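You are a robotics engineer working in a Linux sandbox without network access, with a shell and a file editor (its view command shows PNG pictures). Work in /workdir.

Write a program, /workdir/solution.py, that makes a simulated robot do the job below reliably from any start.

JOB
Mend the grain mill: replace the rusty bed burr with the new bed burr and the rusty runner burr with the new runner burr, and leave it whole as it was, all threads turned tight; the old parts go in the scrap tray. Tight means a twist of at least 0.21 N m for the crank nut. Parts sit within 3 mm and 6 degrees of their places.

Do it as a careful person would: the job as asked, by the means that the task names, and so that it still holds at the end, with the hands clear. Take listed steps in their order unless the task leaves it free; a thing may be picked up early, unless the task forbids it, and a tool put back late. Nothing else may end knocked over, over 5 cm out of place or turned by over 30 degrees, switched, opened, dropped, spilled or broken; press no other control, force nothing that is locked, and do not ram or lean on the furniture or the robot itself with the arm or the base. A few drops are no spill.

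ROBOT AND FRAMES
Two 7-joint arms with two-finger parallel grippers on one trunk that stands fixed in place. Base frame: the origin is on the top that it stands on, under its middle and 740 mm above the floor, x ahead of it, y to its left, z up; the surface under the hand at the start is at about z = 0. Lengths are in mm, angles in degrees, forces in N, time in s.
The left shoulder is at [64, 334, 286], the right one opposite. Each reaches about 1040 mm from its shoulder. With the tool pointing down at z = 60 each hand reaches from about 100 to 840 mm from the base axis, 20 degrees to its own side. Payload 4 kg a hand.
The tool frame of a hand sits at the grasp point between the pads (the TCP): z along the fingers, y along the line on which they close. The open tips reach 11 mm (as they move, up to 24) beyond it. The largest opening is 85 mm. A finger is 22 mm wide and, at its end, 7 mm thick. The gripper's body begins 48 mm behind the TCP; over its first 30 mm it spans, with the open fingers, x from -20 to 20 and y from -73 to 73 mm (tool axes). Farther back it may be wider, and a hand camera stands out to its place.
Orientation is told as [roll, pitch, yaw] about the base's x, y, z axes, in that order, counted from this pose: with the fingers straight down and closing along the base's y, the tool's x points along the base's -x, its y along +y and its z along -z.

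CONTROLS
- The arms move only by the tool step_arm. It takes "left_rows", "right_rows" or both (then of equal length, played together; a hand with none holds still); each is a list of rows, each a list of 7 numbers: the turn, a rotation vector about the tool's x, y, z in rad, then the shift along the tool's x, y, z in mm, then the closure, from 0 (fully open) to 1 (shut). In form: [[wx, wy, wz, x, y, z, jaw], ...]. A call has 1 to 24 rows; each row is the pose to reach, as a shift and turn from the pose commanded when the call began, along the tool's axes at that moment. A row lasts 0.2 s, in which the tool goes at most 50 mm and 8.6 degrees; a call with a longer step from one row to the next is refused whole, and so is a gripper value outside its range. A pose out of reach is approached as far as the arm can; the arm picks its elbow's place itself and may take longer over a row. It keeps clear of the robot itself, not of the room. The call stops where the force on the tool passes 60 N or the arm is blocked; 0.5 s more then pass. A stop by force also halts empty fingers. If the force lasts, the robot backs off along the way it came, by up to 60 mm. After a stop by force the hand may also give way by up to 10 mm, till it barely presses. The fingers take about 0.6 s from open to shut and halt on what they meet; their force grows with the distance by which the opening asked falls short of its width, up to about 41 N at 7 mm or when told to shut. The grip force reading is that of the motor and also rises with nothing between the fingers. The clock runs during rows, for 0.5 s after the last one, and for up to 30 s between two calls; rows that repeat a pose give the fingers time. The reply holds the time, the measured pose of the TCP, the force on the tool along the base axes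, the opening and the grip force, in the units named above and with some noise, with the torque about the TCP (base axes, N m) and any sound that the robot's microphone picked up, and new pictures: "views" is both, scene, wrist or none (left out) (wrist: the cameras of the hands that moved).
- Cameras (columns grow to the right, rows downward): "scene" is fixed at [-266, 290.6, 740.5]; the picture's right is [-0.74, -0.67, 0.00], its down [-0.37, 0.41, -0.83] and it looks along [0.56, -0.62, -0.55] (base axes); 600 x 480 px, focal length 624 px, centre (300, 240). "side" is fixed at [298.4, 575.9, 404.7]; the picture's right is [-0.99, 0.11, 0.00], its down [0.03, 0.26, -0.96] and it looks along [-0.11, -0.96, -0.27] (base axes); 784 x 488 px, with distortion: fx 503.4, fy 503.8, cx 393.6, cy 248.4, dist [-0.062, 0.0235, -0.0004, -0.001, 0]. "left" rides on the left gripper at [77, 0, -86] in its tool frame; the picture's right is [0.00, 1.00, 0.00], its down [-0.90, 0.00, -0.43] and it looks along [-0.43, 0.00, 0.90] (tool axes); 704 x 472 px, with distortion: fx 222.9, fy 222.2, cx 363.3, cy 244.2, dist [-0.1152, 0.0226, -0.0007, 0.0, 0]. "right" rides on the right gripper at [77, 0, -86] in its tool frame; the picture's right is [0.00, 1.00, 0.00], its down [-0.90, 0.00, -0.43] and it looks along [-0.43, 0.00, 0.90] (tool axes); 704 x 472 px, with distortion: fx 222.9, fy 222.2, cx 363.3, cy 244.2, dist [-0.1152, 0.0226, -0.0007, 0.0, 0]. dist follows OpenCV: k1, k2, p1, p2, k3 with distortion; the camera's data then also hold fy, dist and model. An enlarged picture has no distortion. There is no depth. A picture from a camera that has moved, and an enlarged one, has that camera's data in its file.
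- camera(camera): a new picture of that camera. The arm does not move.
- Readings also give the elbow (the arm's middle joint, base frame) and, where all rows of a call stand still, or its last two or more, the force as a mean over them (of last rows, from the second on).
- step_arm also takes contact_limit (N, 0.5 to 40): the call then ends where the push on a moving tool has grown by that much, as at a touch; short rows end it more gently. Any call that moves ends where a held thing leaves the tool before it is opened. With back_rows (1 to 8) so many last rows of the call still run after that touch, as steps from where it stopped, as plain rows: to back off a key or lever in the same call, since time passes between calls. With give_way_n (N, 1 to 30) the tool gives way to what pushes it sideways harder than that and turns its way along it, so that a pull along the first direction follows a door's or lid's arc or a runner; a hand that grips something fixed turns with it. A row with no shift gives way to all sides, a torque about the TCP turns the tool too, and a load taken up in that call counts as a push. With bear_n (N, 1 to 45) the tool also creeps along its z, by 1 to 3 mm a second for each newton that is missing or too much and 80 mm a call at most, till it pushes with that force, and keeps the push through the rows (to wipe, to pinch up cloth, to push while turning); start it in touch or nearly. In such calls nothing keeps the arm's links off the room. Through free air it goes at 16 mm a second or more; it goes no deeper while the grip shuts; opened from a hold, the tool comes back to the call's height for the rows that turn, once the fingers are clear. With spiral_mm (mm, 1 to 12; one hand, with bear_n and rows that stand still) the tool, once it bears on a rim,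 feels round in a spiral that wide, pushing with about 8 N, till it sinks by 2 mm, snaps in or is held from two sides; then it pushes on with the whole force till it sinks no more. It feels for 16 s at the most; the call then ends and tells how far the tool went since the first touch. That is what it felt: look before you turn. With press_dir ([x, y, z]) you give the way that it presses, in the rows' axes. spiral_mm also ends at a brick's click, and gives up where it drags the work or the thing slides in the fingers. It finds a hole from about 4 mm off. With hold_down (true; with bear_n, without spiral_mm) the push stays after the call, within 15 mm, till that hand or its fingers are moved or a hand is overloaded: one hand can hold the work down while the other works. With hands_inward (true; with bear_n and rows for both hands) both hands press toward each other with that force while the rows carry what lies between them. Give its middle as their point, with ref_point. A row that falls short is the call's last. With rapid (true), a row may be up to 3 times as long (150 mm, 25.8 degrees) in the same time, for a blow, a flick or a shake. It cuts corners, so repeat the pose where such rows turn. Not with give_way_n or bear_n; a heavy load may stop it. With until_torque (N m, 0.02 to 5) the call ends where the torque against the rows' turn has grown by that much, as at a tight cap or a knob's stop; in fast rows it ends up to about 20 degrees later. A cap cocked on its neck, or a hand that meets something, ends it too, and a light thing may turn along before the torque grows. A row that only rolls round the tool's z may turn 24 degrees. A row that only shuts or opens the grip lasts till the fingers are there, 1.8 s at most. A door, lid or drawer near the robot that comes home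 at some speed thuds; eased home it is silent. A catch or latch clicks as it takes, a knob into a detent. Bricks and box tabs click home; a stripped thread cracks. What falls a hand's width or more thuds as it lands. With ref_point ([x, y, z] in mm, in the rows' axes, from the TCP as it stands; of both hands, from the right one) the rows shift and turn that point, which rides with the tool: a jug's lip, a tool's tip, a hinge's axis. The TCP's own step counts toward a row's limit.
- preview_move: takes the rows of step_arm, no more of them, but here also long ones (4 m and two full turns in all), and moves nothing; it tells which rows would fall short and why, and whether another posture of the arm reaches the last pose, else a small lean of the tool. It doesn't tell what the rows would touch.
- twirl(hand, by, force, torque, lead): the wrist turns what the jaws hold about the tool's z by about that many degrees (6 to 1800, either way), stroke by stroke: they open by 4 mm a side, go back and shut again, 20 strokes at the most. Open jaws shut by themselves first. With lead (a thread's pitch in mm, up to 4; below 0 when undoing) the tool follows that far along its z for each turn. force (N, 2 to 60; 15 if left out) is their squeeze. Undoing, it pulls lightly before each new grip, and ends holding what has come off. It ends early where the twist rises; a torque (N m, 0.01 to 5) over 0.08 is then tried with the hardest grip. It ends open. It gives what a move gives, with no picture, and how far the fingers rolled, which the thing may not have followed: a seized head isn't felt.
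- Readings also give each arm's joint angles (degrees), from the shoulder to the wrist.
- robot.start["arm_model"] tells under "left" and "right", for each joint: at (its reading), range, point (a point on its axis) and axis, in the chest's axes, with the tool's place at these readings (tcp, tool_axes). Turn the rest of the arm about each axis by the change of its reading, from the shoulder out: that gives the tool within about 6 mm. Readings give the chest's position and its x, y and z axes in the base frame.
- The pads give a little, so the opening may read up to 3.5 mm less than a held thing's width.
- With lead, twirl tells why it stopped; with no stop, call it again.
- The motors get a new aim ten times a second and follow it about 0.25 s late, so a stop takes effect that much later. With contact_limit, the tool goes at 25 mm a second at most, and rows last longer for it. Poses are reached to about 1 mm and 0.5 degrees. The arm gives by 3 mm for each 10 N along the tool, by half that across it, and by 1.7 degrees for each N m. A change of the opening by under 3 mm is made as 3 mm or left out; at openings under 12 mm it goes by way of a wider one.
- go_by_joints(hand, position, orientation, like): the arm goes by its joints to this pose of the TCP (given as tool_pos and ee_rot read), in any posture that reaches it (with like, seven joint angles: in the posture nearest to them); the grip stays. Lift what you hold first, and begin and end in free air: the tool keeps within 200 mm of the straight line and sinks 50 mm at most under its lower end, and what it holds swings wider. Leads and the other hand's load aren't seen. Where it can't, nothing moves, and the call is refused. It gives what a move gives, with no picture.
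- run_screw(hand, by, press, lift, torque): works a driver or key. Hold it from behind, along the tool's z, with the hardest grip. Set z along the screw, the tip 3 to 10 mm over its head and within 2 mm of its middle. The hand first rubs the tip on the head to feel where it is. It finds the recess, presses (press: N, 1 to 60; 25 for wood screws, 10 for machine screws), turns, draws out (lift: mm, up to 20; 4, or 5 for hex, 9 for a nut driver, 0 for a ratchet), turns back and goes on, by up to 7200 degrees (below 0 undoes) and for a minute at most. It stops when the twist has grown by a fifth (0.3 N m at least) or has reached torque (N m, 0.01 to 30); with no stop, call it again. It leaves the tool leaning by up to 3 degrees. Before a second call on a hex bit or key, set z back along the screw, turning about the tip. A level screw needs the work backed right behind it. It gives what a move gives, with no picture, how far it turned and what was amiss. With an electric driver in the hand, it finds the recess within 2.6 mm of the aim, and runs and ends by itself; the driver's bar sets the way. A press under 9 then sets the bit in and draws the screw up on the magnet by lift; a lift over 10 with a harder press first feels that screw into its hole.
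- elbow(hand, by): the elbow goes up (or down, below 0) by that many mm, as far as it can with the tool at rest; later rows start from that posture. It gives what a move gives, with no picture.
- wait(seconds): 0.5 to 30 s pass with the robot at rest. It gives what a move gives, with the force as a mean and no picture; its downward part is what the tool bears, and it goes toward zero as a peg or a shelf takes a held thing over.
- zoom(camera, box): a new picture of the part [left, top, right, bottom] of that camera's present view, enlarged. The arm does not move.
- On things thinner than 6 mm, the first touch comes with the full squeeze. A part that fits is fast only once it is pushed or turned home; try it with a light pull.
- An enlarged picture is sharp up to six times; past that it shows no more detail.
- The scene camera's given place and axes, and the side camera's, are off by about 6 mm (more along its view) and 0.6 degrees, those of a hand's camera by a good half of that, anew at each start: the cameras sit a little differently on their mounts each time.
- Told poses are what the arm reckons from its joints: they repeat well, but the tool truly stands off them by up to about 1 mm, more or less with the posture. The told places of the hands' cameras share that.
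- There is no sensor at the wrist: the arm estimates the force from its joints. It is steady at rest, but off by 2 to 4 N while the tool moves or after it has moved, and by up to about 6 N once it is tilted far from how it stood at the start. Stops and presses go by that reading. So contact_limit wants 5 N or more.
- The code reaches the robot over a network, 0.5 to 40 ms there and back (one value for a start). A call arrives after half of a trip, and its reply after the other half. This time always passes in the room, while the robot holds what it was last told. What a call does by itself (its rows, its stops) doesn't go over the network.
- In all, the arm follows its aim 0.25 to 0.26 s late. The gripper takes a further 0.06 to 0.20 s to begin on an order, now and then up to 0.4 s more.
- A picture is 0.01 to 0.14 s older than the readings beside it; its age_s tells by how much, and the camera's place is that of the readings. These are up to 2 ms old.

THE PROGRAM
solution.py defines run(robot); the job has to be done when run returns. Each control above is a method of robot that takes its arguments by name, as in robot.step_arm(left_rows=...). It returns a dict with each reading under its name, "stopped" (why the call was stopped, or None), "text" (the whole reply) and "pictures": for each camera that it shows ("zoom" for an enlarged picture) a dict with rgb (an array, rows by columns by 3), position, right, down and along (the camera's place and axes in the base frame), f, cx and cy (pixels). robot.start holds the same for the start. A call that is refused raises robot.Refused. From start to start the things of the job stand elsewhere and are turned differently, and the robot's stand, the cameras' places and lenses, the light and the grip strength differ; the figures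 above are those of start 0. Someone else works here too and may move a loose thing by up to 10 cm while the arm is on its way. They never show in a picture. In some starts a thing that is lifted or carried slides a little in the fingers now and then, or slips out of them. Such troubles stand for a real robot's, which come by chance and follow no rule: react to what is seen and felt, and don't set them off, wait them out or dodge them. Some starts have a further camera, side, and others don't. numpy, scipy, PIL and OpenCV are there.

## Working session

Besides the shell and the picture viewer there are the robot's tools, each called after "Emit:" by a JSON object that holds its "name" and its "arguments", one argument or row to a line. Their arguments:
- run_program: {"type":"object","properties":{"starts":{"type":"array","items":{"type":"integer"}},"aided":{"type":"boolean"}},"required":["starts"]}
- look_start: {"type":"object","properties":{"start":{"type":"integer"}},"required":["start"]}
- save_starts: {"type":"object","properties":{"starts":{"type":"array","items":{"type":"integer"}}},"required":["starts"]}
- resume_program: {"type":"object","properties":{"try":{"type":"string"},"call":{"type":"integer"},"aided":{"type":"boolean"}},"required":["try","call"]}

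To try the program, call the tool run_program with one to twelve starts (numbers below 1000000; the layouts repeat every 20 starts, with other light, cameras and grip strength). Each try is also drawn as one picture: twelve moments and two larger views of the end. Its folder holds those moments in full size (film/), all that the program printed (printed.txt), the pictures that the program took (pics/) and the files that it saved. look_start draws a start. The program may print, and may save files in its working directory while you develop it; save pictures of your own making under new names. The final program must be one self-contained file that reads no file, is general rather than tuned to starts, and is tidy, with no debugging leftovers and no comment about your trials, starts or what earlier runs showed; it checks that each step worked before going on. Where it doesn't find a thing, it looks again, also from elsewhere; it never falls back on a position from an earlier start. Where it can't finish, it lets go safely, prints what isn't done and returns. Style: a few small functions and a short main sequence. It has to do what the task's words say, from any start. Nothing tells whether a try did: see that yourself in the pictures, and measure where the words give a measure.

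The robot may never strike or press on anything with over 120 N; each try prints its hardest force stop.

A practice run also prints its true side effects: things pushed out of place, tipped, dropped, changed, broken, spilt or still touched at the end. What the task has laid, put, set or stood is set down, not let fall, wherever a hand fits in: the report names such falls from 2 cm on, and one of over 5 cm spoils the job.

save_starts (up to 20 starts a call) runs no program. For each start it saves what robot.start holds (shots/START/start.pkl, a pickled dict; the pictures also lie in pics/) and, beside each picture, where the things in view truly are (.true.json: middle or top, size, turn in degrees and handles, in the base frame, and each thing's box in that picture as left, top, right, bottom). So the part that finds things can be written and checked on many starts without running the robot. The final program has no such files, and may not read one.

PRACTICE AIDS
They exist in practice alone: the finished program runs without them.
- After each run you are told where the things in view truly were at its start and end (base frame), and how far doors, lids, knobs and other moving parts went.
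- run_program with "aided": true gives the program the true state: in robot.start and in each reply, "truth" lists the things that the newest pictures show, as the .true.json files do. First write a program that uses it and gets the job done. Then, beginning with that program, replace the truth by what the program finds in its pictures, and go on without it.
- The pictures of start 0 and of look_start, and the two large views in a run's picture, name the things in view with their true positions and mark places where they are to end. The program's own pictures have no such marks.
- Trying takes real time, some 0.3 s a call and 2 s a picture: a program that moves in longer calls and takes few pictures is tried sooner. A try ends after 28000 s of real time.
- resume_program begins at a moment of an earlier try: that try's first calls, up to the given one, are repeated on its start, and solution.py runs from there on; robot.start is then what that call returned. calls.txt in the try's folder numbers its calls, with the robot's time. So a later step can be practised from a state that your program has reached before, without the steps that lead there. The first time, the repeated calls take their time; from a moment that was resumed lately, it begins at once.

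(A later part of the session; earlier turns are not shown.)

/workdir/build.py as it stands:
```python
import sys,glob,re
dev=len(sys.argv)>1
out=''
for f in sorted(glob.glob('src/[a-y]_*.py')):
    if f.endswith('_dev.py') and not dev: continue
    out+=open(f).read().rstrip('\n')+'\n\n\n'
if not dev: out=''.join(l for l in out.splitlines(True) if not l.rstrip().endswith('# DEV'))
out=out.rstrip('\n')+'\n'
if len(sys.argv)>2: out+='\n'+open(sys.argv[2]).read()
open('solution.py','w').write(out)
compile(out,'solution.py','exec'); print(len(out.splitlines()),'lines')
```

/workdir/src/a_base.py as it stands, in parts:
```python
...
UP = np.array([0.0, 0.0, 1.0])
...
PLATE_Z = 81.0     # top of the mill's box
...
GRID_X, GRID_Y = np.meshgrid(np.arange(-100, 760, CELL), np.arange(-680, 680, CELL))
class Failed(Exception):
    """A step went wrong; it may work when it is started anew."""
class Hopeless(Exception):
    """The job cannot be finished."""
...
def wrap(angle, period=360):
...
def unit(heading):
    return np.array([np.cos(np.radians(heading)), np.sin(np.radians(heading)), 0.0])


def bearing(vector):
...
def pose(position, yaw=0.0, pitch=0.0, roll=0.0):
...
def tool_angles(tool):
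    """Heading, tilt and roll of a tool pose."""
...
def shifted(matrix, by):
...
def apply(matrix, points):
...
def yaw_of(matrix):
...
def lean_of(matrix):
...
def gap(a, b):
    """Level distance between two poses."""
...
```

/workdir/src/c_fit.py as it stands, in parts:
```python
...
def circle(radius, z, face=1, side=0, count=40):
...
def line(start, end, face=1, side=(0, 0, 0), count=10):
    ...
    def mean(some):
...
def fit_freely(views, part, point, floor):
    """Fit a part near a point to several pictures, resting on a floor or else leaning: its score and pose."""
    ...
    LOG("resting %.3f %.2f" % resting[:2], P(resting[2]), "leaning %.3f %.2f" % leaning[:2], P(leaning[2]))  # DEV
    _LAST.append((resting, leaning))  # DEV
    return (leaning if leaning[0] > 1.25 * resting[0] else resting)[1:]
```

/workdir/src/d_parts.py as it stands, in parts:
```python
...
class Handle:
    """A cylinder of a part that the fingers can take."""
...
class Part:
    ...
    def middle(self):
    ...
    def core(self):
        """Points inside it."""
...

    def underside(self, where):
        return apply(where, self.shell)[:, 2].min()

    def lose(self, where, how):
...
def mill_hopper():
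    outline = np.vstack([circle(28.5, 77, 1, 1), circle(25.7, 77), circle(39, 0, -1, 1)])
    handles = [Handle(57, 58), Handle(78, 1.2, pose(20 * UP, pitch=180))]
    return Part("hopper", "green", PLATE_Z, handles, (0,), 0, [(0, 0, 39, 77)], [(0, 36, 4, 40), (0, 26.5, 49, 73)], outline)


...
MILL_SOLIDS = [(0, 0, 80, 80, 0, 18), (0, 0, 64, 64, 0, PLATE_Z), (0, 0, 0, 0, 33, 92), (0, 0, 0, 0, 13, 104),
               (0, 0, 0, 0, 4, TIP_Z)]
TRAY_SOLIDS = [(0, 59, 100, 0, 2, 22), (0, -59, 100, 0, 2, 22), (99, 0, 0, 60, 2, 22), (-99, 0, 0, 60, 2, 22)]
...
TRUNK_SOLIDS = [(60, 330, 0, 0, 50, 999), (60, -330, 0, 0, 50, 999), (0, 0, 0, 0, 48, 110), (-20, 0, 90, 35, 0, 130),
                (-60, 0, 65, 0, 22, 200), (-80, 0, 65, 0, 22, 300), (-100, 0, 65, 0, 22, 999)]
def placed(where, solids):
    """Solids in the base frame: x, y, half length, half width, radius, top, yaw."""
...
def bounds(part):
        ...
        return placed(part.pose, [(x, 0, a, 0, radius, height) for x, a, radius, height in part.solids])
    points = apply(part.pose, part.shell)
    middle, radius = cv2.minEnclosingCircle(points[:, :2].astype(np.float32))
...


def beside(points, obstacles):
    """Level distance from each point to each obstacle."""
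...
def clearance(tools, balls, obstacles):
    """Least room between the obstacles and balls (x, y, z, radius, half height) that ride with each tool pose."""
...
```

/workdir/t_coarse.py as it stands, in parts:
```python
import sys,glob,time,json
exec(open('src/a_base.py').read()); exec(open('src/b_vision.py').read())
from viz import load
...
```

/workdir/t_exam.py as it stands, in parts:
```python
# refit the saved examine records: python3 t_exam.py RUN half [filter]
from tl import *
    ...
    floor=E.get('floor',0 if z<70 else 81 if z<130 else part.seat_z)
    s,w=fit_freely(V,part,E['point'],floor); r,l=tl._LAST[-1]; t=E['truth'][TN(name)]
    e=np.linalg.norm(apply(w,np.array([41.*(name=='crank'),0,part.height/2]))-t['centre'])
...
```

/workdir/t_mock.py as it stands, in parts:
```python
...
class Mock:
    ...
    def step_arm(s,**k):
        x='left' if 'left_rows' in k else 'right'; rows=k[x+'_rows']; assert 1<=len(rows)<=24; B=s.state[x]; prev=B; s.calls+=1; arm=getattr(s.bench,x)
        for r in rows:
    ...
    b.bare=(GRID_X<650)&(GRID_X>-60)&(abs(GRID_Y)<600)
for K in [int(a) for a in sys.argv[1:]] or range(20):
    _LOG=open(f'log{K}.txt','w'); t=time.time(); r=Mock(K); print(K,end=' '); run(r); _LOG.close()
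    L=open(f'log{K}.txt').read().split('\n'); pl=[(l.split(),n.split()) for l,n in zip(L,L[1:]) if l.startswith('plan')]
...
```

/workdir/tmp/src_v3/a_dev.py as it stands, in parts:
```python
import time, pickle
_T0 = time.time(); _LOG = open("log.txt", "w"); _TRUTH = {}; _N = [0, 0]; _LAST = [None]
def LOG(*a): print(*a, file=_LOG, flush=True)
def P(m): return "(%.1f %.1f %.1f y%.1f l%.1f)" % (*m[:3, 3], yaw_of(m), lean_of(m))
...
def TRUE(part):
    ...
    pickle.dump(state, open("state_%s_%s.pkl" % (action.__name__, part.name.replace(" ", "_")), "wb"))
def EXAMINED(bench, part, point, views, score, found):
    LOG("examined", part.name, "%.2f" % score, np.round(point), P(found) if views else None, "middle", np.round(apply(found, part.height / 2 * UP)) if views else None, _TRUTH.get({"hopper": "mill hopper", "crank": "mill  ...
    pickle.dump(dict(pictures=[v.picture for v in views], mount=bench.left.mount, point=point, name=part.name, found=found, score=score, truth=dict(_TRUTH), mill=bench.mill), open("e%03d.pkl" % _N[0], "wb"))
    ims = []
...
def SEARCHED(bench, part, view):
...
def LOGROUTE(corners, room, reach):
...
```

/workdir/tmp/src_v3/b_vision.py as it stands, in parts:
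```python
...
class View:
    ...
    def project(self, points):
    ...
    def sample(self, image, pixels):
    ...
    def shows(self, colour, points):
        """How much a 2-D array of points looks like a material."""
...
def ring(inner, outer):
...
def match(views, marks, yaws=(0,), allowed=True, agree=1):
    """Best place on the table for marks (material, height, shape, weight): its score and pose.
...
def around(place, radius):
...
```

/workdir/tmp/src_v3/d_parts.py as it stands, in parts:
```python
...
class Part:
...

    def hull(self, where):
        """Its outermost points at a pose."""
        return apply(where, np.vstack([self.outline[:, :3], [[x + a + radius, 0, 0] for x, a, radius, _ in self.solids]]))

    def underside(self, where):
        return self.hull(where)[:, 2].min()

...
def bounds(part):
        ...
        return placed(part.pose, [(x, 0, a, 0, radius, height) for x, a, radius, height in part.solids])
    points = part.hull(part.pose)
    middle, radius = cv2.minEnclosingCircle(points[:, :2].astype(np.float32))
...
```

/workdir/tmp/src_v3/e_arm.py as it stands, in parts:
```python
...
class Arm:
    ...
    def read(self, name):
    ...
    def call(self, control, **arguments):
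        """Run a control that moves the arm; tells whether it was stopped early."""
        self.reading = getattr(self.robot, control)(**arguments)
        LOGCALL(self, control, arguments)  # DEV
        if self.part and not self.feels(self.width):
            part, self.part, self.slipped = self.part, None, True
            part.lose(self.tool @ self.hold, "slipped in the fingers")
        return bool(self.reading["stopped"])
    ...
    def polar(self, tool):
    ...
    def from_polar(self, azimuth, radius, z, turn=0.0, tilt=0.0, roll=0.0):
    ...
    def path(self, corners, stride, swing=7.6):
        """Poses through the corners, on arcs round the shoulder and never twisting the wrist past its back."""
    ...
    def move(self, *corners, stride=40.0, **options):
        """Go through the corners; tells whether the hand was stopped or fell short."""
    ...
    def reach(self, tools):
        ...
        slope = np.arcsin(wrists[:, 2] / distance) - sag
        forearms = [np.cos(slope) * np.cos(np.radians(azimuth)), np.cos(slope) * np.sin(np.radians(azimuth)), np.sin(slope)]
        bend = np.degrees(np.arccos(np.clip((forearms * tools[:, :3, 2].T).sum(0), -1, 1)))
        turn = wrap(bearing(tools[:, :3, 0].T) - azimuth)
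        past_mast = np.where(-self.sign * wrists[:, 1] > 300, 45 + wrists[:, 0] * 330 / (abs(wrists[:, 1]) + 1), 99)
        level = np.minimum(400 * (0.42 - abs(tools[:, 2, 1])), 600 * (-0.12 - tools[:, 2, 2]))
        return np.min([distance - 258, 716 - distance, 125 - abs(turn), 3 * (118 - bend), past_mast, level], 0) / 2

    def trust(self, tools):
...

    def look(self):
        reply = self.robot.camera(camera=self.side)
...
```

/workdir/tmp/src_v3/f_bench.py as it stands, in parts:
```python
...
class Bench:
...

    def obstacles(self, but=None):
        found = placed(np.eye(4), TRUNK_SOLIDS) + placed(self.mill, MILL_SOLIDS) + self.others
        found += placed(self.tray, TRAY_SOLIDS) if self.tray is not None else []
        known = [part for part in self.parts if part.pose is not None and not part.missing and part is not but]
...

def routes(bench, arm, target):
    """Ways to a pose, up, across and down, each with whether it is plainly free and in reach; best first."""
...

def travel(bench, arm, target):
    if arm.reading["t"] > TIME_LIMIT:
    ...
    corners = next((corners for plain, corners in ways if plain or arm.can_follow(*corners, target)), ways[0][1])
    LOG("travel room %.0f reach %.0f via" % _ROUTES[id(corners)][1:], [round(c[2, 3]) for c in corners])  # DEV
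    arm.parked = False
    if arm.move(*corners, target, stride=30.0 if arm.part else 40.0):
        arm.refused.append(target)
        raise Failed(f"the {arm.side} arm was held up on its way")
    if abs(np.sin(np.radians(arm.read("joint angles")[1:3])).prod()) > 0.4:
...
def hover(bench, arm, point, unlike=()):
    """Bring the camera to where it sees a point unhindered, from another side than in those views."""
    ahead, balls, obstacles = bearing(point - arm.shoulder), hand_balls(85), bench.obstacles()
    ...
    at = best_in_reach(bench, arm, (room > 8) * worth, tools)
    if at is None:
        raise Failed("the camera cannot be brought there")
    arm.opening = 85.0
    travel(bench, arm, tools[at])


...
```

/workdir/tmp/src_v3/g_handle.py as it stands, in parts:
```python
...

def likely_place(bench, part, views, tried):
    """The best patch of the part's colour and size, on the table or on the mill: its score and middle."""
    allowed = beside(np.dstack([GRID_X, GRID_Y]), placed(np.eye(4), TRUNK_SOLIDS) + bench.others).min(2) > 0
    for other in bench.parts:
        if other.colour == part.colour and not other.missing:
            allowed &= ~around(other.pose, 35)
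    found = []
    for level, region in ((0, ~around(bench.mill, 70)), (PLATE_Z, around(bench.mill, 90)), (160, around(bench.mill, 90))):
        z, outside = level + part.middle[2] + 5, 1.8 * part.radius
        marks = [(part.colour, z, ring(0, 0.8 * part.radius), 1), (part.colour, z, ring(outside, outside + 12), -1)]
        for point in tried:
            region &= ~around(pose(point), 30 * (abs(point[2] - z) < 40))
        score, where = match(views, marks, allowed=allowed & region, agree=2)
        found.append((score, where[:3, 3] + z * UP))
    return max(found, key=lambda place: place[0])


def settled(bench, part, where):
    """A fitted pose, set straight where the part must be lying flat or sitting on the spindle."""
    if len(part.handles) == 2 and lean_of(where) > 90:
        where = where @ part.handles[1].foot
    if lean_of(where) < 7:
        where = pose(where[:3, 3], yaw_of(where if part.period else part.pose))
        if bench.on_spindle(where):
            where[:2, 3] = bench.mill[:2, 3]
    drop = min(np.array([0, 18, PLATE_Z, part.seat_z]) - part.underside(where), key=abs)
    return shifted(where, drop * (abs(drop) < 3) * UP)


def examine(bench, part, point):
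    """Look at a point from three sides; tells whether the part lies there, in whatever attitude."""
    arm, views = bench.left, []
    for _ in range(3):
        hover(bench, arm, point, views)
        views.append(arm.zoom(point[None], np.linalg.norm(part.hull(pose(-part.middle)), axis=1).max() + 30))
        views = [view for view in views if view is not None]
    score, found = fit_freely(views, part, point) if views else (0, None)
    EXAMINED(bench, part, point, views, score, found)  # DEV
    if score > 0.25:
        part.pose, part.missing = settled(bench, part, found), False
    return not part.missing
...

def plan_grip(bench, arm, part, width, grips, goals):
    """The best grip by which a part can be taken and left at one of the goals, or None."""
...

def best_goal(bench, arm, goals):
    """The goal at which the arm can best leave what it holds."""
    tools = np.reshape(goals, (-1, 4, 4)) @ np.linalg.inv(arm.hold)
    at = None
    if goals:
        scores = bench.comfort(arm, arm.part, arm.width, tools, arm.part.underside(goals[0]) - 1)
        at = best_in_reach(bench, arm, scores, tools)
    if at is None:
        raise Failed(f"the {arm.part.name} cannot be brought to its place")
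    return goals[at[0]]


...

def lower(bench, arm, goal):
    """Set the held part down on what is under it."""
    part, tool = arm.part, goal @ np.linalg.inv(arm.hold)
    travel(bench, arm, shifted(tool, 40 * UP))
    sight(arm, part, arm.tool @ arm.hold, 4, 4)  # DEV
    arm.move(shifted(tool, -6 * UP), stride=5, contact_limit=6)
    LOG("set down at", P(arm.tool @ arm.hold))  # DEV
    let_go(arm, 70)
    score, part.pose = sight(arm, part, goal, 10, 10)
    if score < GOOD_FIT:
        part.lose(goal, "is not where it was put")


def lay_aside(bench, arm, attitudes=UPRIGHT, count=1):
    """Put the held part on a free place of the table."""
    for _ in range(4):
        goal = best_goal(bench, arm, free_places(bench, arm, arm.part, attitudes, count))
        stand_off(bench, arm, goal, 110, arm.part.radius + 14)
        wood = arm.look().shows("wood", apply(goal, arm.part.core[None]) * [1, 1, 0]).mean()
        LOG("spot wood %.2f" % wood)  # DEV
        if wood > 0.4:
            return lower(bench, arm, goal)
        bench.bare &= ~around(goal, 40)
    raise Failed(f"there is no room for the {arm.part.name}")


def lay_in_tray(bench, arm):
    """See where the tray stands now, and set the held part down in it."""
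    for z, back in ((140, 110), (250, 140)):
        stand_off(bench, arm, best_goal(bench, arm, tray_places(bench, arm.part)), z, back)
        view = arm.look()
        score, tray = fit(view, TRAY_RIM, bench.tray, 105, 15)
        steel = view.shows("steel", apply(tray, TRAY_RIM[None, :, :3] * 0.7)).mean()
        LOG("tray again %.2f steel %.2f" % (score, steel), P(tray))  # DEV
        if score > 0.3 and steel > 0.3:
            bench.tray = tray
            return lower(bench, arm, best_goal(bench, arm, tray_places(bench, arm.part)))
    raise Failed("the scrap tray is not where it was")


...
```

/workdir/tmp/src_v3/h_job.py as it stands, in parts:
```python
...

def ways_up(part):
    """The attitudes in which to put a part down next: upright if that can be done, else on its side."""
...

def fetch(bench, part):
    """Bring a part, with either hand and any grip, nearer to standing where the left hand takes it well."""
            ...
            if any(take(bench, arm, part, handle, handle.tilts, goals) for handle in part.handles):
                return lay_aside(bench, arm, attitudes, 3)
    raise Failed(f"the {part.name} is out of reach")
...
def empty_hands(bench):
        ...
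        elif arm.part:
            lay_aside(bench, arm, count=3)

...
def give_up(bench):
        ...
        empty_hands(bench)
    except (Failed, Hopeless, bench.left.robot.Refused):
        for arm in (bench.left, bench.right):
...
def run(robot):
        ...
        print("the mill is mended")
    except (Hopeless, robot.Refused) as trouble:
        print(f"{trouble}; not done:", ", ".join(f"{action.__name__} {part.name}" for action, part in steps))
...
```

```bash
cd /workdir; python3 - <<'E'
import re
def sub(f,a,b,n=1):
    s=open(f).read(); assert s.count(a)>=1,(f,a); open(f,'w').write(s.replace(a,b) if n==0 else s.replace(a,b,n))
# ---- parts
sub('src/d_parts.py','''    def underside(self, where):
        return apply(where, self.shell)[:, 2].min()
''','''    def hull(self, where):
        return apply(where, self.shell)

    def underside(self, where):
        return self.hull(where)[:, 2].min()
''')
sub('src/d_parts.py','points = apply(part.pose, part.shell)','points = part.hull(part.pose)')
sub('src/d_parts.py','''    handles = [Handle(57, 58), Handle(78, 1.2, pose(20 * UP, pitch=180))]
    return Part("hopper", "green", PLATE_Z, handles, (0,), 0, [(0, 0, 39, 77)], [(0, 36, 4, 40), (0, 26.5, 49, 73)], outline)''',
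'''    walls = [(0, 36, 4, 40), (0, 26.5, 49, 73)]
    return Part("hopper", "green", PLATE_Z, [Handle(57, 58)], (0,), 0, [(0, 0, 39, 77)], walls, outline)''')
sub('src/c_fit.py','''    _LAST.append((resting, leaning))  # DEV
''','''    _FREE[:] = resting, leaning  # DEV
''')
sub('src/a_dev.py','_LAST = [None]','_LAST = [None]; _FREE = []')
sub('t_exam.py','tl._LAST[-1]','tl._FREE')
# ---- arm
sub('src/e_arm.py','''        self.reading = getattr(self.robot, control)(**arguments)
''','''        try:
            self.reading = getattr(self.robot, control)(**arguments)
        except self.robot.Refused as refusal:
            raise Failed(f"the {self.side} arm refused a move: {refusal}") from refusal
''')
sub('src/e_arm.py','''        forearms = [np.cos(slope) * np.cos(np.radians(azimuth)), np.cos(slope) * np.sin(np.radians(azimuth)), np.sin(slope)]
        bend = np.degrees(np.arccos(np.clip((forearms * tools[:, :3, 2].T).sum(0), -1, 1)))
        turn = wrap(bearing(tools[:, :3, 0].T) - azimuth)
''','''        forearms = np.cos(slope) * unit(azimuth) + np.outer(UP, np.sin(slope))
        forearms = np.einsum("ik,kij->jk", forearms, tools[:, :3, :3])
        bend, twist = np.degrees(np.arccos(np.clip(forearms[2], -1, 1))), bearing(forearms)
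        turn = wrap(bearing(tools[:, :3, 0].T) - azimuth)
''')
sub('src/e_arm.py','''        return np.min([distance - 258, 716 - distance, 125 - abs(turn), 3 * (118 - bend), past_mast, level], 0) / 2
''','''        return np.min([distance - 258, 716 - distance, 125 - abs(turn), 150 - abs(twist), 4 * (bend - 8), 3 * (118 - bend),
                       past_mast, level], 0) / 2
''')
sub('src/a_base.py','return np.array([np.cos(np.radians(heading)), np.sin(np.radians(heading)), 0.0])','return np.array([np.cos(np.radians(heading)), np.sin(np.radians(heading)), 0.0 * heading])')
sub('src/e_arm.py','''    def look(self):''','''    def straighten(self):
        """Rise from where it is stuck and unfold there."""
        azimuth, radius, z = self.polar(self.tool)[:3]
        self.rise(max(330 - z, 1))
        self.unfold(np.clip(azimuth, -75, 75), np.clip(radius, 300, 420), 400)

    def look(self):''')
# ---- bench
sub('src/f_bench.py','''        arm.refused.append(target)
        raise Failed(f"the {arm.side} arm was held up on its way")''','''        arm.straighten()
        arm.refused.append(target)
        raise Failed(f"the {arm.side} arm was held up on its way")''')
sub('src/f_bench.py','''"""Bring the camera to where it sees a point unhindered, from another side than in those views."""''','''"""Bring the camera to where it sees a point, from another side than in those views; tells whether it can."""''')
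sub('src/f_bench.py','''    if at is None:
        raise Failed("the camera cannot be brought there")
    arm.opening = 85.0
    travel(bench, arm, tools[at])
''','''    if at is not None:
        arm.opening = 85.0
        travel(bench, arm, tools[at])
    return at is not None
''')
# ---- handling
s=open('src/g_handle.py').read()
a=s.index('def likely_place'); b=s.index('def plan_grip')
s=s[:a]+'''def likely_place(bench, part, views, tried):
    """The best patch of the part's colour and size, on the table or on the mill: its score, middle and floor."""
    allowed = beside(np.dstack([GRID_X, GRID_Y]), bench.fixtures()).min(2) > 8
    for other in bench.parts:
        if other.colour == part.colour and not other.missing:
            allowed &= ~around(other.pose, 35)
    found, on_mill = [], around(bench.mill, 90)
    for floor, region in ((0, ~around(bench.mill, 70)), (PLATE_Z, on_mill), (160, on_mill)):
        z, outside = floor + part.middle[2] + 5, 1.8 * part.radius
        marks = [(part.colour, z, ring(0, 0.8 * part.radius), 1), (part.colour, z, ring(outside, outside + 12), -1)]
        for point in tried:
            region = region & ~around(pose(point), 30 * (abs(point[2] - z) < 40))
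        score, where = match(views, marks, allowed=allowed & region, agree=2)
        found.append((score, where[:3, 3] + z * UP, floor))
    return max(found, key=lambda place: place[0])


def shows_teeth(views, bed):
    """Whether the upper face of a bed burr that lies at this pose is the one with the 24 teeth."""
    rings = apply(bed, np.array([unit(np.arange(360)).T * radius + 12 * UP for radius in (19, 21, 23, 25)]))
    shades = [np.log(view.sample(view.rgb.astype(np.float32), view.project(rings)) + 10).mean((0, 2)) for view in views]
    LOG("teeth", abs(np.fft.rfft(shades))[:, 22:27].max(1) / 180)  # DEV
    return abs(np.fft.rfft(shades))[:, 22:27].max() / 180 > 0.008


def settled(bench, part, where, views):
    """A fitted pose, set straight where the part must be lying flat or sitting on the spindle."""
    if part in (bench.old_bed, bench.new_bed):
        over = part.handles[1].foot
        where = where @ over if (np.linalg.inv(where) @ [*views[0].position, 1])[2] < 0 else where
        where = where if part is bench.old_bed or shows_teeth(views, where) else where @ over
    if lean_of(where) < 7:
        where = pose(where[:3, 3], yaw_of(where if part.period else part.pose))
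        if bench.on_spindle(where):
            where[:2, 3] = bench.mill[:2, 3]
    drop = min(np.array([0, 18, PLATE_Z, part.seat_z]) - part.underside(where), key=abs)
    return shifted(where, drop * (abs(drop) < 3) * UP)


def examine(bench, part, point, floor):
    """Look at a point from three sides; tells whether the part lies there, in whatever attitude."""
    arm, views = bench.left, []
    for _ in range(3):
        if hover(bench, arm, point, views):
            views += filter(None, [arm.zoom(point[None], np.linalg.norm(part.shell - part.middle, axis=1).max() + 30)])
    if len(views) < 2:
        return False
    score, found = fit_freely(views, part, point, floor)
    EXAMINED(bench, part, point, floor, views, score, found)  # DEV
    if score > GOOD_FIT and beside(apply(found, part.middle), bench.fixtures()).min() > 8:
        part.pose, part.missing = settled(bench, part, found, views), False
    return not part.missing


def search(bench, part):
    """Look for a part where it was last believed to be, then round the mill, then all over the table."""
    arm, last, views, tried = bench.left, part.pose[:3, 3] * [1, 1, 0], [], []
    seat = (apply(bench.seat(part), part.middle) + 8 * UP, part.seat_z)
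    park(bench, bench.right)
    if gap(part.pose, bench.mill) < 30 and examine(bench, part, *seat):
        return
    for point in (last, bench.mill[:3, 3], *(arm.from_polar(*lookout)[:3, 3] * [1, 1, 0] for lookout in LOOKOUTS)):
        for _ in range(2):
            hover(bench, arm, point, views[-1:])
            views.append(arm.look())
            SEARCHED(bench, part, views[-1])  # DEV
        for _ in range(2):
            score, place, floor = likely_place(bench, part, views, tried)
            LOG("likely", part.name, "%.2f" % score, np.round(place), TRUE(part))  # DEV
            if score < 0.3:
                break
            if examine(bench, part, place, floor):
                return
            tried.append(place)
    if not examine(bench, part, *seat):
        raise Hopeless(f"the {part.name} was not found")


'''+s[b:]
open('src/g_handle.py','w').write(s)
sub('src/a_dev.py','def EXAMINED(bench, part, point, views','def EXAMINED(bench, part, point, floor, views')
sub('src/a_dev.py','point=point, name','point=point, floor=floor, name')
sub('src/f_bench.py','''    def obstacles(self, but=None):
        found = placed(np.eye(4), TRUNK_SOLIDS) + placed(self.mill, MILL_SOLIDS) + self.others
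''','''    def fixtures(self):
        return placed(np.eye(4), TRUNK_SOLIDS) + self.others

    def obstacles(self, but=None):
        found = self.fixtures() + placed(self.mill, MILL_SOLIDS)
''')
E
grep -n "free_spots" -A24 src/g_handle.py | head -5; cat mockall.sh
```

```text
187:def free_spots(bench, arm, part, size):
188-    """A few bare spots near the mill, off the way to the tray, where this arm and the left one work with ease."""
189-    room = (cv2.distanceTransform(bench.bare.astype(np.uint8), cv2.DIST_L2, 5) * CELL)[::12, ::12].ravel()
190-    spots = np.dstack([GRID_X, GRID_Y, 0 * GRID_X])[::12, ::12].reshape(-1, 3)
191-    shunned = placed(np.eye(4), TRUNK_SOLIDS) + (placed(bench.tray, TRAY_SOLIDS) if bench.tray is not None else [])
(python3 t_mock.py 0 1 2 3 4 5 6 7 8 9 > tmp/m1.txt 2>&1 & python3 t_mock.py 10 11 12 13 14 15 16 17 18 19 > tmp/m2.txt 2>&1; wait); cat tmp/m1.txt tmp/m2.txt | grep -v "^t " | paste - - | sed 's/the mill is mended/ok/' | cut -c1-220
```

```bash
cd /workdir; python3 - <<'E'
def sub(f,a,b,n=1):
    s=open(f).read(); assert s.count(a)>=1,(f,a); open(f,'w').write(s.replace(a,b) if n==0 else s.replace(a,b,n))
s=open('src/g_handle.py').read()
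a=s.index('def shows_teeth'); b=s.index('    if lean_of(where) < 7:\n        where = pose(')
s=s[:a]+'''def teeth(views, bed):
    """How plainly the top of a bed burr at this pose shows its 24 teeth; middling if no view faces it."""
    rings = apply(bed, np.array([unit(np.arange(360)).T * radius + 12 * UP for radius in (19, 21, 23, 25)]))
    shades = [np.log(view.sample(view.rgb.astype(np.float32), view.project(rings)) + 10).mean((0, 2))
              for view in views if (view.position - bed[:3, 3]) @ bed[:3, 2] > 70]
    return max((abs(np.fft.rfft(shade))[22:27].max() for shade in shades), default=1.5)


def settled(bench, part, where, views):
    """A fitted pose, set straight where the part must be lying flat or sitting on the spindle."""
    if part in (bench.old_bed, bench.new_bed):
        ways = (where, where @ part.handles[1].foot)
        LOG("teeth", [(round(lean_of(way)), round(teeth(views, way), 1)) for way in ways])  # DEV
        where = min(ways, key=lean_of) if part is bench.old_bed else max(ways, key=partial(teeth, views))
'''+s[b:]
open('src/g_handle.py','w').write(s)
f='src/g_handle.py'
sub(f,'''    shunned = placed(np.eye(4), TRUNK_SOLIDS) + (placed(bench.tray, TRAY_SOLIDS) if bench.tray is not None else [])
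''','''    shunned = bench.fixtures() + (placed(bench.tray, TRAY_SOLIDS) if bench.tray is not None else [])
''')
sub(f,'''def best_goal(bench, arm, goals):
    """The goal at which the arm can best leave what it holds."""
    tools = np.reshape(goals, (-1, 4, 4)) @ np.linalg.inv(arm.hold)
    at = None
    if goals:
        scores = bench.comfort(arm, arm.part, arm.width, tools, arm.part.underside(goals[0]) - 1)
        at = best_in_reach(bench, arm, scores, tools)
    if at is None:
        raise Failed(f"the {arm.part.name} cannot be brought to its place")
    return goals[at[0]]
''','''def best_goal(bench, arm, *choices):
    """The goal at which the arm can best leave what it holds, from the first list that has one."""
    for goals in filter(None, choices):
        tools = np.array(goals) @ np.linalg.inv(arm.hold)
        scores = bench.comfort(arm, arm.part, arm.width, tools, arm.part.underside(goals[0]) - 1)
        at = best_in_reach(bench, arm, scores, tools)
        if at is not None:
            return goals[at[0]]
    raise Failed(f"the {arm.part.name} cannot be brought to its place")
''')
s=open(f).read()
a=s.index('def lower('); b=s.index('def lay_in_tray')
s=s[:a]+'''def lower(bench, arm, goal):
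    """Set the held part down at a goal; tells whether nothing was in the way."""
    part, tool = arm.part, goal @ np.linalg.inv(arm.hold)
    travel(bench, arm, shifted(tool, 40 * UP))
    sight(arm, part, arm.tool @ arm.hold, 4, 4)  # DEV
    arm.move(shifted(tool, -8 * UP), stride=5, contact_limit=6)
    LOG("set down at", P(arm.tool @ arm.hold), "short %.1f" % (arm.tool[2, 3] - tool[2, 3]))  # DEV
    if arm.tool[2, 3] > tool[2, 3] + 9:
        arm.refused.append(tool)
        arm.rise(40)
        return False
    let_go(arm, 70)
    score, part.pose = sight(arm, part, goal, 10, 10)
    if score < GOOD_FIT:
        part.lose(goal, "is not where it was put")
    return True


def looks_bare(bench, arm, goal):
    """Look past the held part at its goal; a hand that leans far cannot see it and has to feel."""
    if abs(tool_angles(goal @ np.linalg.inv(arm.hold))[1]) > 40 or lean_of(goal) > 45:
        return True
    stand_off(bench, arm, goal, 110, arm.part.radius + 14)
    wood = arm.look().shows("wood", apply(goal, arm.part.core[None]) * [1, 1, 0]).mean()
    LOG("spot wood %.2f" % wood)  # DEV
    return wood > 0.4


def lay_aside(bench, arm, count=1):
    """Put the held part on a free place of the table, as near to upright as the grip allows."""
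    for _ in range(4):
        goal = best_goal(bench, arm, *(free_places(bench, arm, arm.part, way, count) for way in ways_up(arm.part)))
        if looks_bare(bench, arm, goal) and lower(bench, arm, goal):
            return
        bench.bare &= ~around(goal, 40)
    raise Failed(f"there is no room for the {arm.part.name}")


'''+s[b:]
s=s.replace('''            return lower(bench, arm, best_goal(bench, arm, tray_places(bench, arm.part)))
    raise Failed("the scrap tray is not where it was")''','''            if lower(bench, arm, best_goal(bench, arm, tray_places(bench, arm.part))):
                return
    raise Failed("no free place was found in the scrap tray")''')
h=open('src/h_job.py').read()
a=h.index('def ways_up'); b=h.index('def fetch')
wu=h[a:b]; h=h[:a]+h[b:]
s=s.replace('def free_spots(',wu+'def free_spots(')
h=h.replace('return lay_aside(bench, arm, attitudes, 3)','return lay_aside(bench, arm, 3)').replace('lay_aside(bench, arm, count=3)','lay_aside(bench, arm, 3)')
h=h.replace('except (Failed, Hopeless, bench.left.robot.Refused):','except (Failed, Hopeless):').replace('except (Hopeless, robot.Refused) as trouble','except Hopeless as trouble')
open(f,'w').write(s); open('src/h_job.py','w').write(h)
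E
python3 build.py dev; time sh mockall.sh
```

```text
1581 lines
0 ok	    calls 212 reach 99 8s cl:36 hl:34 rr:32 rb:21 nb:20 nr:33 hl:34 cl:36 cn:43 travel 20.0
1 ok	    calls 224 reach 99 8s cl:36 hl:34 rr:32 rb:21 nb:44 nb:22 nr:34 hl:34 cl:36 cn:43 travel 20.0
2 ok	    calls 223 reach 99 9s cl:36 hl:34 rr:32 rb:21 nb:43 nb:21 nr:33 hl:34 cl:36 cn:42 travel 20.0
3 ok	    calls 222 reach 99 7s cl:36 hl:33 rr:32 rb:20 nb:34 nb:22 nr:31 hl:33 cl:36 cn:43 travel 20.0
4 ok	    calls 213 reach 99 6s cl:37 hl:34 rr:31 rb:20 nb:20 nr:35 hl:34 cl:37 cn:43 travel 20.0
5 ok	    calls 222 reach 99 10s cl:36 hl:34 rr:32 rb:21 nb:40 nb:21 nr:31 hl:34 cl:36 cn:43 travel 20.0
6 ok	    calls 229 reach 99 21s cl:36 hl:34 rr:31 rb:20 nb:23 nb:23 nr:34 hl:34 cl:36 cn:43 travel 10.0
7 ok	    calls 222 reach 99 9s cl:35 hl:34 rr:32 rb:21 nb:51 nb:21 nr:35 hl:34 cl:36 cn:43 travel 20.0
8 ok	    calls 229 reach 99 21s cl:36 hl:34 rr:31 rb:20 nb:42 nb:20 nr:34 hl:34 cl:36 cn:43 travel -15.0
9 ok	    calls 225 reach 99 11s cl:36 hl:34 rr:30 rb:20 nb:48 nb:22 nr:34 hl:34 cl:36 cn:43 travel 20.0
10 ok	    calls 212 reach 99 6s cl:35 hl:34 rr:32 rb:21 nb:19 nr:33 hl:34 cl:35 cn:42 travel 20.0
11 ok	    calls 220 reach 99 7s cl:36 hl:33 rr:32 rb:20 nb:48 nb:21 nr:34 hl:33 cl:36 cn:43 travel 20.0
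12 ok	    calls 220 reach 99 7s cl:35 hl:34 rr:32 rb:21 nb:50 nb:21 nr:35 hl:34 cl:35 cn:43 travel 20.0
13 ok	    calls 224 reach 99 10s cl:37 hl:33 rr:31 rb:20 nb:32 nb:23 nr:35 hl:33 cl:37 cn:43 travel 20.0
14 ok	    calls 223 reach 99 8s cl:36 hl:34 rr:31 rb:20 nb:21 nb:21 nr:34 hl:34 cl:36 cn:43 travel 20.0
15 ok	    calls 223 reach 99 9s cl:36 hl:34 rr:32 rb:21 nb:41 nb:22 nr:34 hl:34 cl:36 cn:43 travel 20.0
16 ok	    calls 222 reach 99 8s cl:36 hl:33 rr:32 rb:20 nb:47 nb:21 nr:34 hl:33 cl:36 cn:43 travel 20.0
17 ok	    calls 222 reach 99 8s cl:36 hl:34 rr:32 rb:21 nb:25 nb:22 nr:25 hl:34 cl:36 cn:43 travel 20.0
18 ok	    calls 221 reach 99 8s cl:35 hl:34 rr:32 rb:21 nb:50 nb:21 nr:35 hl:34 cl:35 cn:43 travel 20.0
19 ok	    calls 220 reach 99 7s cl:36 hl:34 rr:31 rb:20 nb:50 nb:21 nr:30 hl:34 cl:36 cn:43 travel 20.0
real	1m50.254s
user	3m4.441s
sys	0m3.305s
```

```bash
cd /workdir; grep -n "travel\|^try\|=====\|^plan" tmp/mock/log8.txt | cut -c1-150 | sed -n 1,200p | awk '/mount new bed/,/mount hopper/'; echo; grep -n "travel\|^try\|=====\|^plan" tmp/mock/log6.txt | cut -c1-150 | awk '/mount new bed/,/mount new run/'; for k in 0 3 6 7 8 15 17; do echo $k; awk '/take_off crank nut/,/scrap rusty runner/' tmp/mock/log$k.txt | grep "travel\|set down" | sed 's/travel room//; s/reach//; s/ l0.0) short.*//' | tr '\n' ' '; echo; done
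```

```text
75:===== mount new bed burr
76:plan new bed burr left grips 19 pairs 408
77:try 42.4 [-90. 189.  23. -86. -45.   0.] [  5. 505.  23.  65. -45.  -0.]
81:travel room -15 reach 3 via [300, 300]
82:try 34.8 [  5. 505.  23.  65. -45.   0.]
84:travel room 20 reach 3 via [143, 300, 300, 153]
86:plan new bed burr left grips 16 pairs 15
87:try 20.8 [  5. 499.  24. -65.  27.   0.] [-77. 364. 116. -43.  27.   0.]
90:travel room 20 reach 3 via [113, 124]
91:try 13.5 [-77. 364. 116. -43.  27.  -0.]
93:travel room 20 reach 3 via [254, 243]
96:===== mount new runner burr
97:plan new runner burr left grips 24 pairs 65
98:try 34.6 [-47. 296.  56.  77.   0.   0.] [-77. 369. 160.  -3.   0.   0.]
101:travel room 20 reach 3 via [252, 156]
102:try 23.1 [-77. 369. 160.  -3.   0.   0.]
104:travel room 20 reach 3 via [176, 275]
107:===== mount hopper

75:===== mount new bed burr
76:plan new bed burr left grips 27 pairs 36
77:try 23.3 [-92. 531.  23.  17.  18.   0.] [-67. 735.  23.   7.  18.   0.]
81:travel room 10 reach 3 via [114, 340, 340]
82:try 35.6 [-67. 735.  23.   7.  18.   0.]
85:travel room 10 reach 3 via [143, 340, 340]
87:travel room 20 reach 3 via []
89:plan new bed burr left grips 13 pairs 15
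90:try 23.6 [-67. 734.  24.  27.  27.  -0.] [-79. 412. 116. -31.  27.   0.]
93:travel room 20 reach 3 via []
94:try 13.7 [-79. 412. 116. -31.  27.  -0.]
96:travel room 20 reach 3 via [144, 273]
99:===== mount new runner burr
0
 20  3 via []  20  3 via [277]  20  3 via [] set down at (200.0 10.0 0.0 y60.0  20  3 via [118, 283]  20  3 via [275, 336]  20  3 via [] set down at (499.4 305.3 0.0 y-40.0  20  3 via [296, 279]  20  3 via [327]  20  3 via [] set down at (260.0 -20.0 0.0 y-80.0 
3
 20  3 via []  20  3 via [277]  20  3 via [] set down at (200.0 -50.0 0.0 y-80.0  20  3 via [118, 373]  20  3 via [275]  20  3 via [] set down at (175.4 -130.2 0.0 y-100.0  20  3 via [116, 279]  20  3 via [327, 208]  20  3 via [] set down at (200.0 40.0 0.0 y-100.0 
6
 20  3 via []  20  3 via [247, 278]  20  3 via [] set down at (440.0 310.0 0.0 y120.0  20  3 via [298]  20  3 via [245, 406]  20  3 via [] set down at (439.4 455.3 0.0 y-40.0  20  3 via [296, 279]  20  3 via [327]  20  3 via [] set down at (200.0 70.0 0.0 y-100.0 
7
 20  3 via []  20  3 via [277, 158]  20  3 via [] set down at (80.0 -140.0 0.0 y-80.0  20  3 via [148, 283]  20  3 via [275, 186]  20  3 via [] set down at (290.6 65.3 0.0 y-140.0  20  3 via [116]  20  3 via [327]  20  3 via [] set down at (530.0 190.0 0.0 y-40.0 
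8
 20  3 via []  20  3 via [247, 158]  20  3 via [] set down at (410.0 190.0 0.0 y100.0  20  3 via [148, 253]  20  3 via [245, 156]  20  3 via [] set down at (420.8 344.8 0.0 y-60.0  20  3 via [116, 249]  20  3 via [297, 388]  20  3 via [] set down at (560.0 220.0 0.0 y-0.0 
15
 20  3 via []  20  3 via [277, 158]  20  3 via [] set down at (80.0 -140.0 0.0 y-80.0  20  3 via [148, 283]  20  3 via [245, 336]  20  3 via [] set down at (529.4 185.3 0.0 y-40.0  20  3 via [236]  20  3 via [327]  20  3 via [] set down at (260.0 10.0 0.0 y-80.0 
17
 20  3 via []  20  3 via [277, 158]  20  3 via [] set down at (80.0 -140.0 0.0 y-80.0  20  3 via [148, 283]  20  3 via [245, 186]  20  3 via [] set down at (529.4 155.3 0.0 y-40.0  20  3 via [116, 249]  20  3 via [327]  20  3 via [] set down at (260.0 10.0 0.0 y-80.0 
```

```bash
cd /workdir; cat > t_plot.py <<'E'
import sys
src=open('t_mock.py').read(); src=src[:src.index('for K in [int')]
exec(src)
ims=[]
_sa=Mock.step_arm
def px(p): return (int(260-p[1]*.36),int(290-p[0]*.36))
def sa(s,**k):
    x='left' if 'left_rows' in k else 'right'; arm=getattr(s.bench,x) if s.bench else None; B=s.state[x]; prev=B
    if arm and arm.part:
        col={'brass':(0,200,255),'black':(0,0,0),'green':(0,160,0),'rust':(0,60,200),'steel':(255,80,0)}[arm.part.colour]
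        for r in k[x+'_rows']:
            D=np.eye(4); D[:3,:3]=Rotation.from_rotvec(r[:3]).as_matrix(); D[:3,3]=r[3:6]; T=B@D; W=T@arm.hold
            cv2.line(IM,px((prev@arm.hold)[:3,3]),px(W[:3,3]),col,1+int(W[2,3]>215)+int(W[2,3]>260),cv2.LINE_AA); prev=T
            if W[2,3]<1:
                for q in arm.part.hull(W): cv2.circle(IM,px(q),1,col,-1)
    return _sa(s,**k)
Mock.step_arm=sa
_sv=survey
def survey(b):
    _sv(b); cells=np.dstack([GRID_X,GRID_Y])[::1,::1]; m=beside(cells,b.obstacles()).min(2)<=0
    for x,y in cells[m]: IM[px((x,y))[1]%320,px((x,y))[0]%520]=(170,170,170)
for K in [int(a) for a in sys.argv[1:]]:
    IM=np.full((320,520,3),255,np.uint8); _LOG=open(f'log{K}.txt','w'); r=Mock(K); run(r); cv2.putText(IM,str(K),(5,20),0,.7,(0,0,0),2); cv2.rectangle(IM,(0,0),(519,319),(0,0,0)); ims.append(IM)
cv2.imwrite('/workdir/tmp/plot.png',np.vstack([np.hstack(ims[i:i+3]) for i in range(0,len(ims),3)]))
E
python3 t_plot.py 0 1 3 6 7 8 9 14 19 >/dev/null
```

```text
(no output)
```

View /workdir/tmp/plot.png

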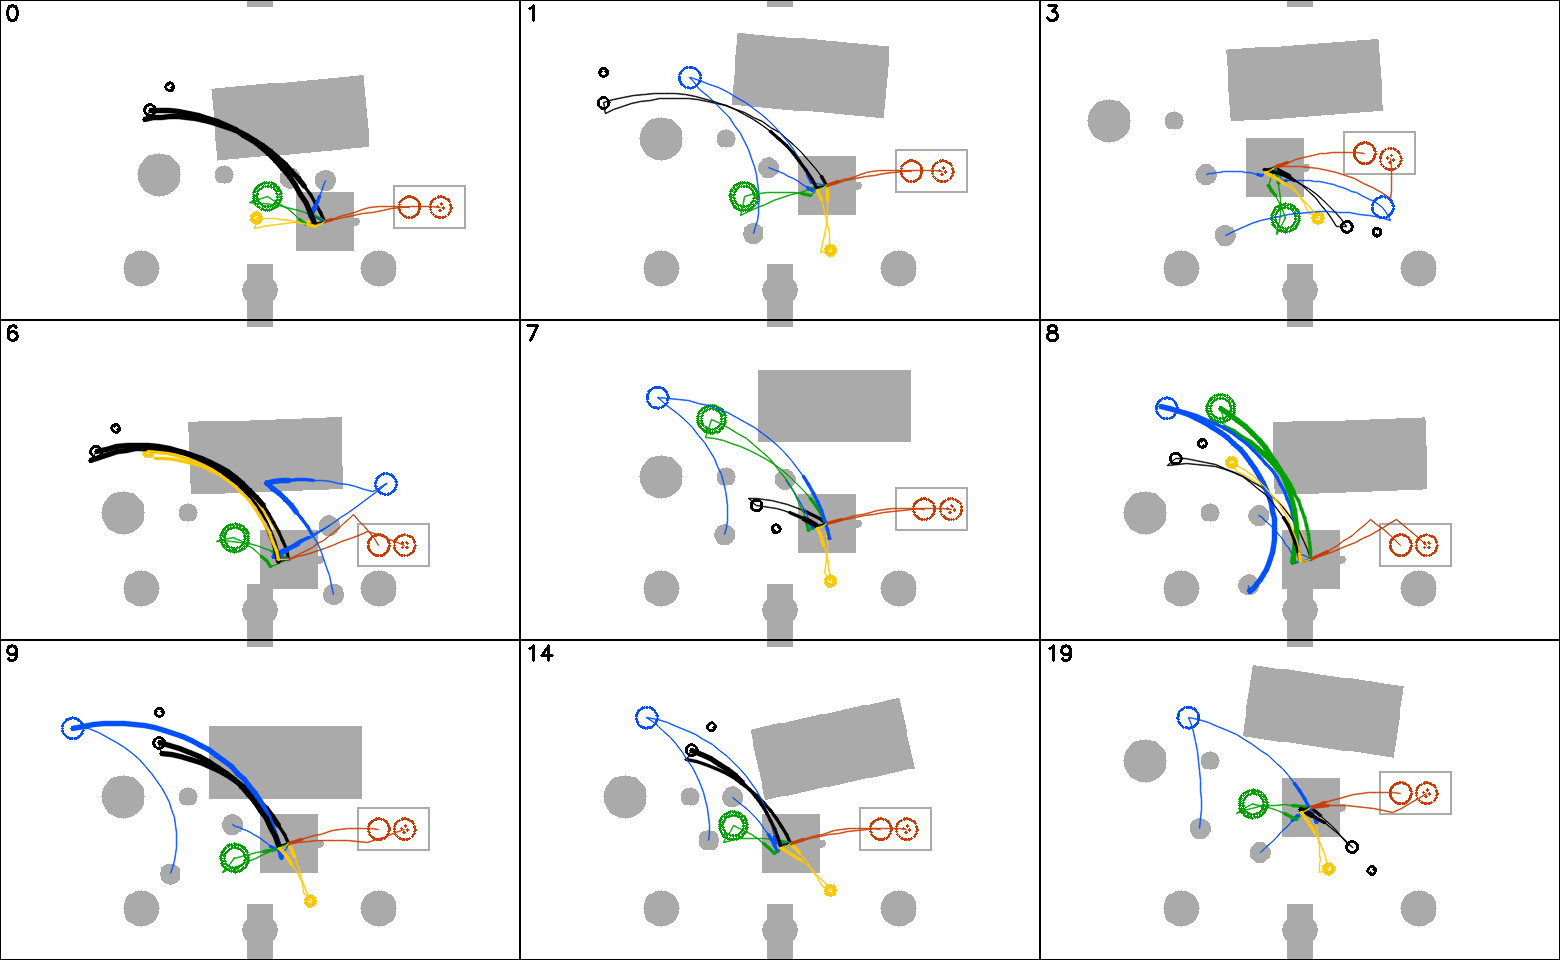

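```bash
cd /workdir; python3 - <<'E'
s=open('src/f_bench.py').read()
a=s.index('def routes('); b=s.index('def travel(')
s=s[:a]+'''def detours(arm, first, last):
    """Poses to go by: none, one on an inner arc, two with the hand set upright, two high in the middle."""
    ends = [arm.polar(first), arm.polar(last)]
    return [[], [arm.from_polar(*np.mean(ends, 0) * [1, 0.8, 1, 1, 1, 1])],
            [arm.from_polar(*end[:2], max(end[2], 200), end[3]) for end in ends],
            [arm.from_polar(-50 * arm.sign, 450, 340, *end[3:]) for end in ends]]


def routes(bench, arm, target):
    """Ways to a pose, up, across and down, each with whether it is plainly free and in reach; best first."""
    start, obstacles, found = arm.tool, bench.obstacles(arm.part), []
    if gap(start, target) > 80 or start[:3, 2] @ target[:3, 2] < 0.9:
        obstacles.append((0, 0, 999, 999, 0, 70, 0))    # keep above low things that were not noticed
    lifts = (0, 20, 50, 90, 140, 200, 270)
    for cost, up, down, kind in sorted((up + down + 30 * kind ** 2, up, down, kind)
                                       for up, down, kind in product(lifts, lifts, range(4))):
        first, last = shifted(start, up * UP), shifted(target, down * UP)
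        via = detours(arm, first, last)[kind]
        poses = np.array(arm.path([first, first, *via, last], 20.0))
        room = min(clearance(poses, load_balls(arm, [first, *via, last]), obstacles).min(), 20)
        reach = np.clip(arm.reach(poses).min(), -24, 3)
        plain = room > 14 and reach == 3
        corners = [first] * (up > 0) + via + [last] * (down > 0)
        found.append((room + reach / 2 - cost / 100, plain, corners))
        LOGROUTE(corners, room, reach)  # DEV
        if plain and room == 20:
            break
    return [route[1:] for route in sorted(found, key=lambda route: -route[0])]


'''+s[b:]
open('src/f_bench.py','w').write(s)
E
python3 build.py dev; python3 t_plot.py 0 1 3 6 7 8 9 14 19 >/dev/null; for k in 0 1 3 6 7 8 9 14 19; do grep travel tmp/mock/log$k.txt | grep -v "room 20 reach 3" | tr '\n' ' '; echo; done
```

```text
1589 lines



travel room 15 reach 3 via [340, 340] travel room 15 reach 3 via [243] travel room 10 reach 3 via [114, 340, 340] travel room 10 reach 3 via [143, 148, 153] 

travel room -15 reach 3 via [200, 243, 243] 
```

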